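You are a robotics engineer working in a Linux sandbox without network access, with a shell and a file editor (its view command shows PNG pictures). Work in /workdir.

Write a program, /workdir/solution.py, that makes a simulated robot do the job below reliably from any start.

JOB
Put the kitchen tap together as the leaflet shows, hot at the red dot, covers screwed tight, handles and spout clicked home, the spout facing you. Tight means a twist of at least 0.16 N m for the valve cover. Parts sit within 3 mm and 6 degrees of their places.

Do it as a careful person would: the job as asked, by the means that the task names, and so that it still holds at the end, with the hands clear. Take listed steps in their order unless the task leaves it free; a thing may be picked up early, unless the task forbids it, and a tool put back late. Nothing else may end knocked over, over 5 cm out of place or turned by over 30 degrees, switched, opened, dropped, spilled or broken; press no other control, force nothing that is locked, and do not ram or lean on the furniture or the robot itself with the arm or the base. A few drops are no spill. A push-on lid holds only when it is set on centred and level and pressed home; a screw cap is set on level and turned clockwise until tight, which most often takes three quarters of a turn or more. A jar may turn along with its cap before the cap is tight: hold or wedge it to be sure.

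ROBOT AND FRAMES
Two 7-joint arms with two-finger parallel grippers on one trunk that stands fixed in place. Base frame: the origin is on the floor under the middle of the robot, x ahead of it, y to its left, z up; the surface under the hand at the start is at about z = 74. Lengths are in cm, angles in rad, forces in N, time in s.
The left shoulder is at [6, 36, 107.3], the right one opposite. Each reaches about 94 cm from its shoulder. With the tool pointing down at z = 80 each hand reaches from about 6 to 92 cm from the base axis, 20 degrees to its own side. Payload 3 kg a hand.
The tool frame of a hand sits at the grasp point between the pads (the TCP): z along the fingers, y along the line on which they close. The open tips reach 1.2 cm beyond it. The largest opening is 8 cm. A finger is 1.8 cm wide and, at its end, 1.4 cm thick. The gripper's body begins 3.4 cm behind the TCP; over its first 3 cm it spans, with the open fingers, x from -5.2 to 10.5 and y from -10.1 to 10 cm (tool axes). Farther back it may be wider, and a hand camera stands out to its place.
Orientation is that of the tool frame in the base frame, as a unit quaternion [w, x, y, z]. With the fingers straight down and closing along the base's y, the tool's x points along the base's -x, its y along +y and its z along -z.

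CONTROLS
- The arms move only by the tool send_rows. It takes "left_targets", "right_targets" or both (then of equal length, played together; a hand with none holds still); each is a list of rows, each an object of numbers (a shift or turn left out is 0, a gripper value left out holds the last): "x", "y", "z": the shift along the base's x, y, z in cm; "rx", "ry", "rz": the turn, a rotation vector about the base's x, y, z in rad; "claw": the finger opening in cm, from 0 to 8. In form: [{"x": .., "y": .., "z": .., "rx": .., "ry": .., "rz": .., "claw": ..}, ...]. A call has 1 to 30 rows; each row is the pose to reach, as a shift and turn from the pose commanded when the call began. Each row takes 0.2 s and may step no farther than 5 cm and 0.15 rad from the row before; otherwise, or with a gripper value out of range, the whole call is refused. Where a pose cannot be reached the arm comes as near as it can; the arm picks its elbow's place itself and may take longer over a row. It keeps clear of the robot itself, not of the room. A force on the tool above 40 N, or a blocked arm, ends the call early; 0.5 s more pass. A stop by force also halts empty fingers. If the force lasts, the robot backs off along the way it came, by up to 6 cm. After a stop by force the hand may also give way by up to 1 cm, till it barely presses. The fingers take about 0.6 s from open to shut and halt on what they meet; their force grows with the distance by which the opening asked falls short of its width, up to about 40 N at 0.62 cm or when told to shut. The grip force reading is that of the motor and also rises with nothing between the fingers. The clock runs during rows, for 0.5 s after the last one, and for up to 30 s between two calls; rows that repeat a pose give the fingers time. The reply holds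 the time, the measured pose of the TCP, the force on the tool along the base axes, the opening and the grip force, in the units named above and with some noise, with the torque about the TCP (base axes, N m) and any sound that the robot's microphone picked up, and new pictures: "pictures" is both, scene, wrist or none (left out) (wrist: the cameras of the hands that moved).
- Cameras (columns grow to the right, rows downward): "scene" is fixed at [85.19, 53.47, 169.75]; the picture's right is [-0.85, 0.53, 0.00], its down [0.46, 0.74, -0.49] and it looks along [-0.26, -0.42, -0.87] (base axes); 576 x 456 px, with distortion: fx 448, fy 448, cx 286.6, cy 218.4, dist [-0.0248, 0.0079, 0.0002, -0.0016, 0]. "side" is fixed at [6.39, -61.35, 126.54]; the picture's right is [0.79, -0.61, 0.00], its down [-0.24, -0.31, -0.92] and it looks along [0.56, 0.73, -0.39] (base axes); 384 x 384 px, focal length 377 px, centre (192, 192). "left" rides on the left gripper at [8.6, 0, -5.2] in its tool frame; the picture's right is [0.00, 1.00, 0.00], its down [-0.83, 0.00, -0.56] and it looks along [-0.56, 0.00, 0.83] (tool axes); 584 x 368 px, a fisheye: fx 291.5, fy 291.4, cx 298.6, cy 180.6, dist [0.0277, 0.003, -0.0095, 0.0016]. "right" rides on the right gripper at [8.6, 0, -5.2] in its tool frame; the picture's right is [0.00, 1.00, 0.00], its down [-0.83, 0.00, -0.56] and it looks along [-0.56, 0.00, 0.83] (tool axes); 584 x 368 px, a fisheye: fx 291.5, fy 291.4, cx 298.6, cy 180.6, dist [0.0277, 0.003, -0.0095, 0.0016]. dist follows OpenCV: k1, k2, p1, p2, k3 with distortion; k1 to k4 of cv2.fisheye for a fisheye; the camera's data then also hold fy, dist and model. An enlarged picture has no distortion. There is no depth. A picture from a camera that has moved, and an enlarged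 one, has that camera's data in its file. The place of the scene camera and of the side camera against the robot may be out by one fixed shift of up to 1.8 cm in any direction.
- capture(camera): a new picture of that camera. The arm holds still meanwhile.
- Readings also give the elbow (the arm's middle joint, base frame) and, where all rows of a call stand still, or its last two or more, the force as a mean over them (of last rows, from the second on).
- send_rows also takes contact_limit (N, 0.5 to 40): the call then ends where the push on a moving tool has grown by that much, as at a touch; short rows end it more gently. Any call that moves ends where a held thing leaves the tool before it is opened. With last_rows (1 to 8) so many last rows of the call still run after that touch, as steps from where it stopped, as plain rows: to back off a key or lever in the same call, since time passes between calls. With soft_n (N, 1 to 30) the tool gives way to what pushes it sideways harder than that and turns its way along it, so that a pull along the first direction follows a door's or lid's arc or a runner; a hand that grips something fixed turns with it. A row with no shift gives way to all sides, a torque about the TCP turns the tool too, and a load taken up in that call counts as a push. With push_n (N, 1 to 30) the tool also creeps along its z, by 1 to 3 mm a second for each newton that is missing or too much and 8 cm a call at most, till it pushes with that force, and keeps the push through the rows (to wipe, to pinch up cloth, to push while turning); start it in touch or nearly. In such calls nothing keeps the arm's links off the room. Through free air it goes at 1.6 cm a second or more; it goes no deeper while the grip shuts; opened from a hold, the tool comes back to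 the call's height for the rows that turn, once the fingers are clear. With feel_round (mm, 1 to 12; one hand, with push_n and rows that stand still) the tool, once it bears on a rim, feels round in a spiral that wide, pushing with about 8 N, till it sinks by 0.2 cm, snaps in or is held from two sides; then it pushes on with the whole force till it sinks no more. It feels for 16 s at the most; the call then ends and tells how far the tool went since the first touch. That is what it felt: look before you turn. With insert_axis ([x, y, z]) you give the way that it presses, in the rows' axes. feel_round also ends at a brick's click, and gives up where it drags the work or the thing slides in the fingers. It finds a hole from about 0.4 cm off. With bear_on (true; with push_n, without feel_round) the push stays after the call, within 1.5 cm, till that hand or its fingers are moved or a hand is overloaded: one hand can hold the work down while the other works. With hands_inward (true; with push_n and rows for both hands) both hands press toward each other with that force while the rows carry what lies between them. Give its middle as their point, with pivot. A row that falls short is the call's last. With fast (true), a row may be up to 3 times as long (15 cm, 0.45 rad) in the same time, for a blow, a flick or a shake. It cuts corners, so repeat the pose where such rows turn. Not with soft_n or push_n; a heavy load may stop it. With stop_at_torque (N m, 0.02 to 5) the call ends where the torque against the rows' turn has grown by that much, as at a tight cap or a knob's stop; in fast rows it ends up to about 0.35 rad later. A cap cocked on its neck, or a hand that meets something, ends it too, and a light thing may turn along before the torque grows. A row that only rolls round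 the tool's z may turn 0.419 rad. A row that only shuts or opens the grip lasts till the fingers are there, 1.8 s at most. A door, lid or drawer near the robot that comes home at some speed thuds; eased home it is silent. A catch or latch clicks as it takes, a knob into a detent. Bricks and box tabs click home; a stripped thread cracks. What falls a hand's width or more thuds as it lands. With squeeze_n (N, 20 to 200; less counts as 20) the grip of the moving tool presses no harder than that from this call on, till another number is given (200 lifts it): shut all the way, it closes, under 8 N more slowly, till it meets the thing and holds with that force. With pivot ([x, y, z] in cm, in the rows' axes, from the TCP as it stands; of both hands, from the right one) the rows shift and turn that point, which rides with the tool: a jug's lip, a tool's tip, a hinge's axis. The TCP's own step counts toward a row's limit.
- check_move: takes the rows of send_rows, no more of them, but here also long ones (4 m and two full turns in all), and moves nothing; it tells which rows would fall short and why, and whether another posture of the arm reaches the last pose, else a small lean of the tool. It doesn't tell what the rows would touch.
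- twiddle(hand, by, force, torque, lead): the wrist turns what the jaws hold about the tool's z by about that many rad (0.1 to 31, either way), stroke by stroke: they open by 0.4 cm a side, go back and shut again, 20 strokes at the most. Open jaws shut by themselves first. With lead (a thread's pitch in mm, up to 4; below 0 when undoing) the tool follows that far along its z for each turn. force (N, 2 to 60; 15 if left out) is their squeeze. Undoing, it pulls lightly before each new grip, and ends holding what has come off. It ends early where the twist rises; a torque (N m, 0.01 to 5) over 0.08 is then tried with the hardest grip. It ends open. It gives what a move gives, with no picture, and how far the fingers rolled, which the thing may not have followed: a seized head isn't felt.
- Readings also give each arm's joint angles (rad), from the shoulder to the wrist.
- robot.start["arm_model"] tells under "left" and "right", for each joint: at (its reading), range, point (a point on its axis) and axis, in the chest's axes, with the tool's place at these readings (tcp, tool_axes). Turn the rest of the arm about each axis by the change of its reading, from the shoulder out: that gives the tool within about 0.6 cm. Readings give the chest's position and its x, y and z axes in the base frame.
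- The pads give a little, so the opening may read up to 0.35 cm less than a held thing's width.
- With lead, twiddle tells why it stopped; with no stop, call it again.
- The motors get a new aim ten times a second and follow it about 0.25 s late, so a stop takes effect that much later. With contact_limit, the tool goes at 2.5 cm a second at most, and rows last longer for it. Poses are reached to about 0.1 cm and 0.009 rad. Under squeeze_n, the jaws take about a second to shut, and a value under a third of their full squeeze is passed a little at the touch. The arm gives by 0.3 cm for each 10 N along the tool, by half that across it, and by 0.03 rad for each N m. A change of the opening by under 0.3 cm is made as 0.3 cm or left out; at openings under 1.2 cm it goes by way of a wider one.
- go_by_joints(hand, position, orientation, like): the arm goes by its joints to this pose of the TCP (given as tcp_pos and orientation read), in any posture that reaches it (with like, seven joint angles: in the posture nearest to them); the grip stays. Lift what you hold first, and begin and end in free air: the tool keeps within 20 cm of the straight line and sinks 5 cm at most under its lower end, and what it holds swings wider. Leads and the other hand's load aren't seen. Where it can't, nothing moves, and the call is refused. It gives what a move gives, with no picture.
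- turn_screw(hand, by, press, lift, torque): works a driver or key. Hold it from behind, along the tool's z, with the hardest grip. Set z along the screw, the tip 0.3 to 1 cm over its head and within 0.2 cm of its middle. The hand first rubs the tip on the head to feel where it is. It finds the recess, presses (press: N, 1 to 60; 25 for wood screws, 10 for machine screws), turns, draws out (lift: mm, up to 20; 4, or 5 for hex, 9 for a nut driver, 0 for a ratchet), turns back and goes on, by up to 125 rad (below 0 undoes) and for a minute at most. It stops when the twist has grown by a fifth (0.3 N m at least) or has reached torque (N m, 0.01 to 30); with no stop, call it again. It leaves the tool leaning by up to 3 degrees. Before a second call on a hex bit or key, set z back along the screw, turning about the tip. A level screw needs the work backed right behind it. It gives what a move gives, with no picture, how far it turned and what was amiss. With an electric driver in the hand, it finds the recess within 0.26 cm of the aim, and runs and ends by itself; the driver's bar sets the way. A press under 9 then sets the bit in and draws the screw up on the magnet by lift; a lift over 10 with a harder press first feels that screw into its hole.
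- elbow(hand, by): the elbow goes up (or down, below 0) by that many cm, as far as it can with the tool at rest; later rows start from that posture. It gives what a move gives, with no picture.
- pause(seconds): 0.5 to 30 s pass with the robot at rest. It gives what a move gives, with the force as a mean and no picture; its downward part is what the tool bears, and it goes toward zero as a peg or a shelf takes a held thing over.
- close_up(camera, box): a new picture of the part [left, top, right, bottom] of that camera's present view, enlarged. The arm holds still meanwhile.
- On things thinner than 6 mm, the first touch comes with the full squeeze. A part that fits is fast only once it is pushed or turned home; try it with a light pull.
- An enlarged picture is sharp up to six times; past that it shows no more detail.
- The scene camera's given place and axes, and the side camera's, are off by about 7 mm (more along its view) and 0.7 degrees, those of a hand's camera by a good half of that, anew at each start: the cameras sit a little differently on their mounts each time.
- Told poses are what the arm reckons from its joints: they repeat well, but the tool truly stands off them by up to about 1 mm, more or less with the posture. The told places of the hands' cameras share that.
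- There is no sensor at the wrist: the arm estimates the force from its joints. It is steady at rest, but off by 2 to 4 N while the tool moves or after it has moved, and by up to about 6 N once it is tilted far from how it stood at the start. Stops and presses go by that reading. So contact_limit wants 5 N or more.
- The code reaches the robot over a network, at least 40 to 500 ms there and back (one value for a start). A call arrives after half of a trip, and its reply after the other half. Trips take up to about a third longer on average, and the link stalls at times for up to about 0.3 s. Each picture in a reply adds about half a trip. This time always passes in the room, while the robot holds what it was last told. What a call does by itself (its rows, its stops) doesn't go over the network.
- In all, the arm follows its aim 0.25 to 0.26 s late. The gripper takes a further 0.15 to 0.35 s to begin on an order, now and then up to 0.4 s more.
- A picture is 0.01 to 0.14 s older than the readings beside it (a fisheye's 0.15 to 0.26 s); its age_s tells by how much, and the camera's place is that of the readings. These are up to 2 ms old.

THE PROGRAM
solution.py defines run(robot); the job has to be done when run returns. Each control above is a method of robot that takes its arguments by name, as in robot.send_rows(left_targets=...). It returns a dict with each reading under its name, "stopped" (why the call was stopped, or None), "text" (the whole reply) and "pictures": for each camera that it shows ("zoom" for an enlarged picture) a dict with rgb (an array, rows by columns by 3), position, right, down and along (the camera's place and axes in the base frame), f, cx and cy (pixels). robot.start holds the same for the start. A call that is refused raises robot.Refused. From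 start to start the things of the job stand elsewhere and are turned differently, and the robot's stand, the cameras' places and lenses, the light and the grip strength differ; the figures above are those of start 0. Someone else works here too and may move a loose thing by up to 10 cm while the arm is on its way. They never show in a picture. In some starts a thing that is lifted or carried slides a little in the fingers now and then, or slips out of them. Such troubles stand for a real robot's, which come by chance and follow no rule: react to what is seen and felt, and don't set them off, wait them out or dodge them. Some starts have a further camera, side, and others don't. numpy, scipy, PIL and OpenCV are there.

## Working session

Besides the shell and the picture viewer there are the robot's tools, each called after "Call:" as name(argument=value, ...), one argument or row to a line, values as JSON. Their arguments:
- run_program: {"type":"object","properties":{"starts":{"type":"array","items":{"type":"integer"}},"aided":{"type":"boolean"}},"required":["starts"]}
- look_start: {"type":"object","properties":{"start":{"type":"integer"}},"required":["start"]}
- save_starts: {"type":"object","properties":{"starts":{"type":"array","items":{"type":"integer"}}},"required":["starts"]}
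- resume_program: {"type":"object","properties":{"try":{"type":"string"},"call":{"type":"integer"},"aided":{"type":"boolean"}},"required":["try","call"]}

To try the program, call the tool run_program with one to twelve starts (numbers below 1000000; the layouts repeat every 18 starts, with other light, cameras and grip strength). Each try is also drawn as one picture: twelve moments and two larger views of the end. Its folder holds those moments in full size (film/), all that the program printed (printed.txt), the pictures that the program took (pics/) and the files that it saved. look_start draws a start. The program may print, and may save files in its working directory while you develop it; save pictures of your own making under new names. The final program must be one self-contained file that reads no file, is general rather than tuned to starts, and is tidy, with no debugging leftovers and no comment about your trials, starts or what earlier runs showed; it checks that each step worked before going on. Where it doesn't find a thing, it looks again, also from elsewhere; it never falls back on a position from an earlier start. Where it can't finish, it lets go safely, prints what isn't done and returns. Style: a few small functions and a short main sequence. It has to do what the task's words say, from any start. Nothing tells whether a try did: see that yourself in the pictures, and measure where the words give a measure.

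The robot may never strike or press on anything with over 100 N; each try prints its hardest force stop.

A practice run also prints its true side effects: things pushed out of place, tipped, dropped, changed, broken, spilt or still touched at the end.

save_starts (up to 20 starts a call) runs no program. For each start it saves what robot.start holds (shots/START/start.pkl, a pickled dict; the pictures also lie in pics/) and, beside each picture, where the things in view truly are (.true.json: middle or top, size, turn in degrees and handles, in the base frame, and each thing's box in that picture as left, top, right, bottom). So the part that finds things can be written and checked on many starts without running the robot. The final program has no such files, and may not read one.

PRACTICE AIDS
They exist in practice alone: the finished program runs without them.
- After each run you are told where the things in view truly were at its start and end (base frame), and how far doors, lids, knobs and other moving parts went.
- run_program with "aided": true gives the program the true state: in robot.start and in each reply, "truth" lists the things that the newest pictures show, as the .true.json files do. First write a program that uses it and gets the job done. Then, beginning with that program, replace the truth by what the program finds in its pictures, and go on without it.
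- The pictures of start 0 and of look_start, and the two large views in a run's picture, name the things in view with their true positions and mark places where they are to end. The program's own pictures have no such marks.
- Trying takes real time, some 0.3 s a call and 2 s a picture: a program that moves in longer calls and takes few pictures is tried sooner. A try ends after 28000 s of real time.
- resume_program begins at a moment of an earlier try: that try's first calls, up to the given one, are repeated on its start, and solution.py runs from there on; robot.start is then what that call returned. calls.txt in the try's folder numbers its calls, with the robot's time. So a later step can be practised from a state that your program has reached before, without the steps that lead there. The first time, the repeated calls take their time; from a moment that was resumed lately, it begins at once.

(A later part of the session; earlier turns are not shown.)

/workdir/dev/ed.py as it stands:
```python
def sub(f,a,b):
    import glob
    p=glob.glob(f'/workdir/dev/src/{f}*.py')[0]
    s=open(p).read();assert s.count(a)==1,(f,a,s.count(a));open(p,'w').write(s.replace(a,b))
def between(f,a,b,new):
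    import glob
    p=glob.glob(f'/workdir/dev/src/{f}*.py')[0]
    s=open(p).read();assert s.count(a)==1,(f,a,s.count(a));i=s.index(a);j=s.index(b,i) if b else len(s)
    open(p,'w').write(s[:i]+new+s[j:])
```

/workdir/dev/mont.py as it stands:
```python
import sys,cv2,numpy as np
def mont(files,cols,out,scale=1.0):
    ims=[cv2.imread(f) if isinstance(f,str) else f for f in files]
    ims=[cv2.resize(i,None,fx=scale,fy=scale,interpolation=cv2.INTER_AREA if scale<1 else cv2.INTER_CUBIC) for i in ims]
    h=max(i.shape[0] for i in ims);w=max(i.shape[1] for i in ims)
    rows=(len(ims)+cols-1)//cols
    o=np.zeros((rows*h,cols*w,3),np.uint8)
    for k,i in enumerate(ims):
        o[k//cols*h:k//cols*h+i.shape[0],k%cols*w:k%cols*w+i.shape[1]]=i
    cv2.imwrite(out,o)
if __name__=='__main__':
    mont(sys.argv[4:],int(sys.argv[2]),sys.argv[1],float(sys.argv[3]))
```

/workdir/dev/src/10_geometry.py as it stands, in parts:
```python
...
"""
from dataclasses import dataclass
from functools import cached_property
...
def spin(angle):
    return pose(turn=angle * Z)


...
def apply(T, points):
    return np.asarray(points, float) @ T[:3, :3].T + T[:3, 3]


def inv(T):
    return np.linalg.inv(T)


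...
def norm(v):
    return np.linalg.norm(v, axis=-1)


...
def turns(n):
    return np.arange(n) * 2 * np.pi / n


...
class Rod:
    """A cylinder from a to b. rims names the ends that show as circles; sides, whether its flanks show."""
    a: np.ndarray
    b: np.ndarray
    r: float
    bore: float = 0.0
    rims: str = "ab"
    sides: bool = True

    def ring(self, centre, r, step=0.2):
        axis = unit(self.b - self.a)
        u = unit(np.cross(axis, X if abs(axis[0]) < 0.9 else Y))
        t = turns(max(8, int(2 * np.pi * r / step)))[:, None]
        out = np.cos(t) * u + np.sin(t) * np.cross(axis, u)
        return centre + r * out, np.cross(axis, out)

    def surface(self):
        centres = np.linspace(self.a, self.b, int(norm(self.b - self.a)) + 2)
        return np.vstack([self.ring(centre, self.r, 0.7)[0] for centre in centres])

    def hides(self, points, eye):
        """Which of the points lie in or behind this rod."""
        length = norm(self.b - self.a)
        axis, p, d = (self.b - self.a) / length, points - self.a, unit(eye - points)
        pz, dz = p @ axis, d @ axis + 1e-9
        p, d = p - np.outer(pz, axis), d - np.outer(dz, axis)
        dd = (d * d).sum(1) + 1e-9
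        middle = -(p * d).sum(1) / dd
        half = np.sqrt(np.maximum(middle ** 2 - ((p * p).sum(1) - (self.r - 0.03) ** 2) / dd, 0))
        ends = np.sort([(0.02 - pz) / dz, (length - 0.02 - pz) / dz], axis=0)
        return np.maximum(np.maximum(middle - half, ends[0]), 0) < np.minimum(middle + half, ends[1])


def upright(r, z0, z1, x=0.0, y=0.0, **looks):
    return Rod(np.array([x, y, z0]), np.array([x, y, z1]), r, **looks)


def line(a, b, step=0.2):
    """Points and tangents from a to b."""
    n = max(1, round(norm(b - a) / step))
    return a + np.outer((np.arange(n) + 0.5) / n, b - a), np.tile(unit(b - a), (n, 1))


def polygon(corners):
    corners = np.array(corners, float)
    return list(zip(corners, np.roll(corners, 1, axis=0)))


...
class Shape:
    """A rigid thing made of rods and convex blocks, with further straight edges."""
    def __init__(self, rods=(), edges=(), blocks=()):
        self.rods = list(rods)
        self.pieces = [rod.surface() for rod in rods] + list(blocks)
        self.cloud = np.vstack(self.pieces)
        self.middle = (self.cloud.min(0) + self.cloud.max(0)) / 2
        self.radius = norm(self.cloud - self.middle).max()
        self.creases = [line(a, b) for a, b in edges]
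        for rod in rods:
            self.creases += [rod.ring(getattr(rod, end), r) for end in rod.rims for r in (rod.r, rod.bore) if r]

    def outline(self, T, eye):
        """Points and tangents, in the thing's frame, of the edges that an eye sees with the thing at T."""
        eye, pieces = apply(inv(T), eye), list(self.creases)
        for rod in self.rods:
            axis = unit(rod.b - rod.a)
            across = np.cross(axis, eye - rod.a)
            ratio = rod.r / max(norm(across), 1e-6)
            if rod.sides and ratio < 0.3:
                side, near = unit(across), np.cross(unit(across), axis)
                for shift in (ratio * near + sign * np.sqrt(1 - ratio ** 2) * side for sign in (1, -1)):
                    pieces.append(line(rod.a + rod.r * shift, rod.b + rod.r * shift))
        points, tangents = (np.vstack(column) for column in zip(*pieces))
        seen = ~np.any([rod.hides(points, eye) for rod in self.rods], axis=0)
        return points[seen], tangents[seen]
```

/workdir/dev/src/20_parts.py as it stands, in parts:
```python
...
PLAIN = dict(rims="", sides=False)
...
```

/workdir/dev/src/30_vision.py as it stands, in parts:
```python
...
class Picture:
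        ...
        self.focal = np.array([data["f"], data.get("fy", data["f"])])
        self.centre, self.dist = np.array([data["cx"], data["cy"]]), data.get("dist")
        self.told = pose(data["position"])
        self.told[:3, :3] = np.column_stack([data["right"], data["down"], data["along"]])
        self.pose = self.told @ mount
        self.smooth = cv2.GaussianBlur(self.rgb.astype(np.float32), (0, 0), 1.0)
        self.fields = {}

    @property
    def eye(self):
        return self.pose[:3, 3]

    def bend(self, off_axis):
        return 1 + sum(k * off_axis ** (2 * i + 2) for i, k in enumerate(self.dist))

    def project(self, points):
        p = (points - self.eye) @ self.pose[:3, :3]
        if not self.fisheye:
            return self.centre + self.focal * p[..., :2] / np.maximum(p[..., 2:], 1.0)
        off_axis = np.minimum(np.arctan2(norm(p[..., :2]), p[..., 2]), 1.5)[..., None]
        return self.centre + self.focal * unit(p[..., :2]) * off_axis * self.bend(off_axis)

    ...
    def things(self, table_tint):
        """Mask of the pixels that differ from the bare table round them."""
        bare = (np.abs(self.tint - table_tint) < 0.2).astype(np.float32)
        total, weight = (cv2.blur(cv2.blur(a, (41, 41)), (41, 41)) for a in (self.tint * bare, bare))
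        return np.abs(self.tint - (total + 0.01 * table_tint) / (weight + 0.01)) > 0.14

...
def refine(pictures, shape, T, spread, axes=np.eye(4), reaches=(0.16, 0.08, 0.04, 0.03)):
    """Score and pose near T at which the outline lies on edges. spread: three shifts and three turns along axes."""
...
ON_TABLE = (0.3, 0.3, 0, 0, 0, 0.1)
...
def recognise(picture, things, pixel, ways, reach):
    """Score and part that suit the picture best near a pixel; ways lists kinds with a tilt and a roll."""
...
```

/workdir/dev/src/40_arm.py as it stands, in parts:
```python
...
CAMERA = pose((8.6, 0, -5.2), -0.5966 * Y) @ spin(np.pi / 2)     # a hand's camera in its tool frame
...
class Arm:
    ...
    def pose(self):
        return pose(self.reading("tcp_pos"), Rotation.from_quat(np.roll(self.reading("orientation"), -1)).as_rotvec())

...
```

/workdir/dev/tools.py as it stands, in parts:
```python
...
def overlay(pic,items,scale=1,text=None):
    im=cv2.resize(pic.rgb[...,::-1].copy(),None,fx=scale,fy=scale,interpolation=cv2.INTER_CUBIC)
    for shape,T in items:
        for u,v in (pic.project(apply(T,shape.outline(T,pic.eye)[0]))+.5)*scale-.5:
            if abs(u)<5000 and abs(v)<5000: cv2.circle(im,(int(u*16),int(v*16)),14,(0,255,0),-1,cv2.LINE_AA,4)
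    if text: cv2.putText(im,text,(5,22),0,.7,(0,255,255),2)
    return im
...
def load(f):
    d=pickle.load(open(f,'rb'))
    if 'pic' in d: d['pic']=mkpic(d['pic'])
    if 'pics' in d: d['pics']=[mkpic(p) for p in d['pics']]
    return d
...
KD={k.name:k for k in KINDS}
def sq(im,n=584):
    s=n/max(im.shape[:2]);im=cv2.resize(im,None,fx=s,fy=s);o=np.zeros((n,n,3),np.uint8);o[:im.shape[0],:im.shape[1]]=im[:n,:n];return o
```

View /workdir/dev/a.png

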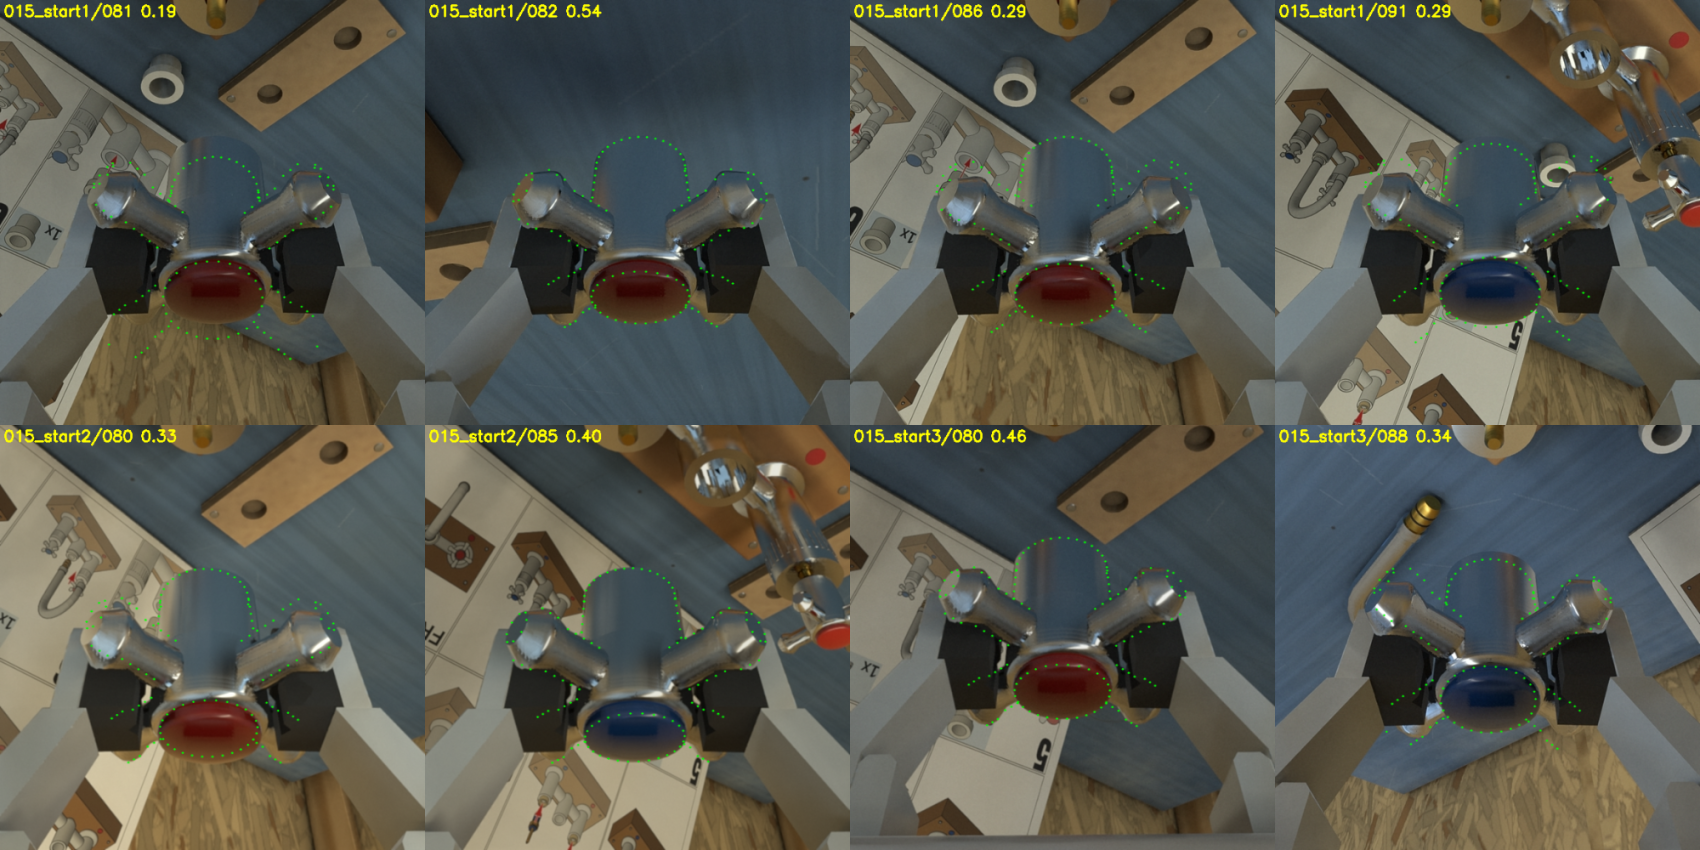

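```bash
cd /workdir/dev; python3 - <<'E'
from ed import *
sub('10','''"""A cylinder from a to b. rims names the ends that show as circles; sides, whether its flanks show."""''','''"""A cylinder from a to b, wider at b by flare. rims names the ends that show; sides, whether its flanks do."""''')
sub('10','    bore: float = 0.0\n','    bore: float = 0.0\n    flare: float = 0.0\n')
sub('10','''    def ring(self''','''    @property
    def ends(self):
        return {"a": (self.a, self.r), "b": (self.b, self.r + self.flare)}

    def ring(self''')
sub('10','''        centres = np.linspace(self.a, self.b, int(norm(self.b - self.a)) + 2)
        return np.vstack([self.ring(centre, self.r, 0.7)[0] for centre in centres])''','''        shares = np.linspace(0, 1, int(norm(self.b - self.a)) + 2)
        return np.vstack([self.ring(self.a + s * (self.b - self.a), self.r + s * self.flare, 0.7)[0] for s in shares])''')
sub('10','''        half = np.sqrt(np.maximum(middle ** 2 - ((p * p).sum(1) - (self.r - 0.03) ** 2) / dd, 0))''','''        core = self.r + min(self.flare, 0) - 0.03
        half = np.sqrt(np.maximum(middle ** 2 - ((p * p).sum(1) - core ** 2) / dd, 0))''')
sub('10','''        for rod in rods:
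            self.creases += [rod.ring(getattr(rod, end), r) for end in rod.rims for r in (rod.r, rod.bore) if r]
''','''        for rod in rods:
            for centre, radius in map(rod.ends.get, rod.rims):
                self.creases += [rod.ring(centre, r) for r in (radius, rod.bore) if r]

    def behind(self, rods):
        """The same thing, partly hidden by further rods."""
        shape = copy(self)
        shape.rods = self.rods + rods
        return shape
''')
sub('10','pieces.append(line(rod.a + rod.r * shift, rod.b + rod.r * shift))','pieces.append(line(*(centre + radius * shift for centre, radius in rod.ends.values())))')
sub('10','from dataclasses','from copy import copy\nfrom dataclasses')
E
cat > t7.py <<'E'
from tools import *
from multiprocessing import Pool
def handle(p):
    rods=[upright(p['hr'],0,1.7,bore=p['bore'],rims="a"),upright(p['hr'],1.7,p['ht'],rims="b",sides=False),upright(p['cr'],p['ht'],p['ct'],flare=p['cf'],rims=CAP,sides=False)]
    h=p['ah']*Z
    for o in (X,Y,-X,-Y):
        rods+=[Rod(h+1.1*o,h+p['a1']*o,p['ar'],rims=""),Rod(h+p['a1']*o,h+p['a2']*o,p['ar'],flare=p['kr']-p['ar'],rims=""),
               Rod(h+p['a2']*o,h+p['a3']*o,p['kr'],flare=p['er']-p['kr'],rims="b")]
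    return Shape(rods)
CAP="a"
def valve(p):
    rods=[upright(p['fr'],0,p['fz'],rims="a",sides=False),upright(p['br'],p['fz'],p['h0'],rims=""),upright(1.1,p['h0'],p['h1'],**PLAIN),upright(p['rr'],p['h1'],p['rz'],rims="b",sides=False),
      upright(p['sr'],p['rz'],p['sz'],rims=""),upright(p['sr'],p['sz'],p['tz'],flare=p['tr']-p['sr'],rims="b")]
    lower,upper=([apply(spin(a),[p['hr'],0,z]) for a in turns(6)] for z in (p['h0'],p['h1']))
    return Shape(rods,polygon(lower)+polygon(upper)+list(zip(lower,upper)))
P=dict(handle=dict(hr=1.1,bore=.43,ht=2.9,cr=.92,ct=3.2,cf=-.05,ah=2.25,a1=2.0,ar=.39,a2=2.55,kr=.52,a3=2.9,er=.3),
  valve=dict(fr=.76,fz=.35,br=.95,h0=2.2,h1=3.0,rr=.95,rz=3.1,sr=.39,sz=5.8,tz=6.1,tr=.26,hr=1.3))
name=sys.argv[1];mk=dict(handle=handle,valve=valve)[name];K=KD[name];data=[]
import re
for run in sorted(glob.glob('/workdir/runs/015_start[123]')):
    log=open(run+'/log.txt').read()
    for m in re.finditer(r'picked ([\d.]+) \[(.*?)\] \[(.*?)\]\n(?:.*\n){0,3}?   fit (\d+) check_load '+name,log):
        d=load(f'{run}/{int(m[4]):03d}_fit.pkl');p=d['pics'][0];tool=p.told@inv(CAMERA)
        at=np.array(m[2].split(),float);z=np.array(m[3].split(),float)
        T=d['pose'].copy();L=inv(tool)@T;L=pose(turn=np.cross(L[:3,2],z))@L;L[:3,3]=at
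        data.append(('hand',[p],tool@L,float(m[1]),tool))
fs=sorted(glob.glob('/workdir/runs/016_*/*_drop.pkl'))
for f,g in zip(fs[::2],fs[1::2]):
    a,b=load(f),load(g)
    if a['name']==name and a['truth']['tilt']>5:
        p=a['pic'];s,q=recognise(p,p.things(a['tint']),p.project(np.array(a['truth']['centre'])),[(K,*w) for w in K.fallen],2);data.append(('free',[p,b['pic']],q.pose,0,0))
n=0
for f in sorted(glob.glob('/workdir/runs/015_start[123]/*_fit.pkl')):
    d=pickle.load(open(f,'rb'))
    if d['kind']==name and d['who']=='check_place' and d['score']>.4 and n<8: d=load(f);data.append(('table',d['pics'],d['pose'],0,0));n+=1
def fit(p,item):
    how,pics,T,w,tool=item;sh=mk(p)
    if how=='hand':
        sh=sh.behind([Rod(*apply(inv(T)@tool,[(0,y,-4),(0,y,1.2)]),.9,**PLAIN) for y in (w/2+.85,-w/2-.85)])
        ax=pics[0].pose
        return (*refine(pics,sh,T,(.05,.05,0,0,0,0),ax,reaches=(.08,.04,.03)),sh)
    return (*refine(pics,sh,T,ON_TABLE if how=='table' else (.1,.1,.1,.03,.03,.03),reaches=(.08,.04,.03)),sh)
def total(p): return np.mean([fit(p,i)[0] for i in data])
if __name__=='__main__':
    p=P[name];best=total(p);print(len(data),best)
    with Pool(2) as pool:
      for step in (.06,.03):
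        for k in p:
            while 1:
                c=[{**p,k:round(p[k]+s,3)} for s in (step,-step)];r=pool.map(total,c)
                if max(r)<=best+.0005: break
                best=max(r);p=c[int(np.argmax(r))]
        print(round(best,3),p,flush=True)
    r=[fit(p,i) for i in data];print([(i[0],round(x[0],2)) for i,x in zip(data,r)])
    mont([sq(overlay(i[1][0],[(x[2],x[1])]),500) for i,x in list(zip(data,r))[::2]],5,f'/workdir/dev/{name}.png',.7)
E
export OMP_NUM_THREADS=1; time python3 t7.py handle; python3 t7.py valve
```

```text
18 0.5612652754522814
0.595 {'hr': 1.1, 'bore': 0.49, 'ht': 2.84, 'cr': 0.92, 'ct': 3.2, 'cf': 0.01, 'ah': 2.25, 'a1': 2.0, 'ar': 0.33, 'a2': 2.49, 'kr': 0.52, 'a3': 2.9, 'er': 0.3}
0.61 {'hr': 1.1, 'bore': 0.46, 'ht': 2.84, 'cr': 0.92, 'ct': 3.23, 'cf': 0.01, 'ah': 2.25, 'a1': 1.94, 'ar': 0.36, 'a2': 2.49, 'kr': 0.52, 'a3': 2.9, 'er': 0.3}
[('hand', 0.61), ('hand', 0.52), ('hand', 0.55), ('hand', 0.53), ('hand', 0.6), ('hand', 0.66), ('hand', 0.43), ('free', 0.55), ('free', 0.58), ('free', 0.46), ('table', 0.73), ('table', 0.67), ('table', 0.61), ('table', 0.72), ('table', 0.66), ('table', 0.66), ('table', 0.67), ('table', 0.75)]
18 0.8136982163429483
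0.895 {'fr': 0.82, 'fz': 0.17, 'br': 0.95, 'h0': 2.08, 'h1': 3.0, 'rr': 0.95, 'rz': 3.1, 'sr': 0.39, 'sz': 5.86, 'tz': 6.1, 'tr': 0.26, 'hr': 1.3}
0.917 {'fr': 0.85, 'fz': 0.14, 'br': 0.98, 'h0': 2.11, 'h1': 3.0, 'rr': 0.95, 'rz': 3.13, 'sr': 0.39, 'sz': 5.86, 'tz': 6.1, 'tr': 0.26, 'hr': 1.3}
[('hand', 0.94), ('hand', 0.84), ('hand', 0.85), ('hand', 0.9), ('hand', 0.89), ('hand', 0.97), ('free', 0.86), ('free', 0.83), ('free', 0.8), ('free', 0.85), ('table', 1.02), ('table', 0.97), ('table', 0.98), ('table', 0.9), ('table', 0.97), ('table', 0.98), ('table', 1.0), ('table', 0.96)]
real	0m39.904s
user	1m10.806s
sys	0m0.329s
```

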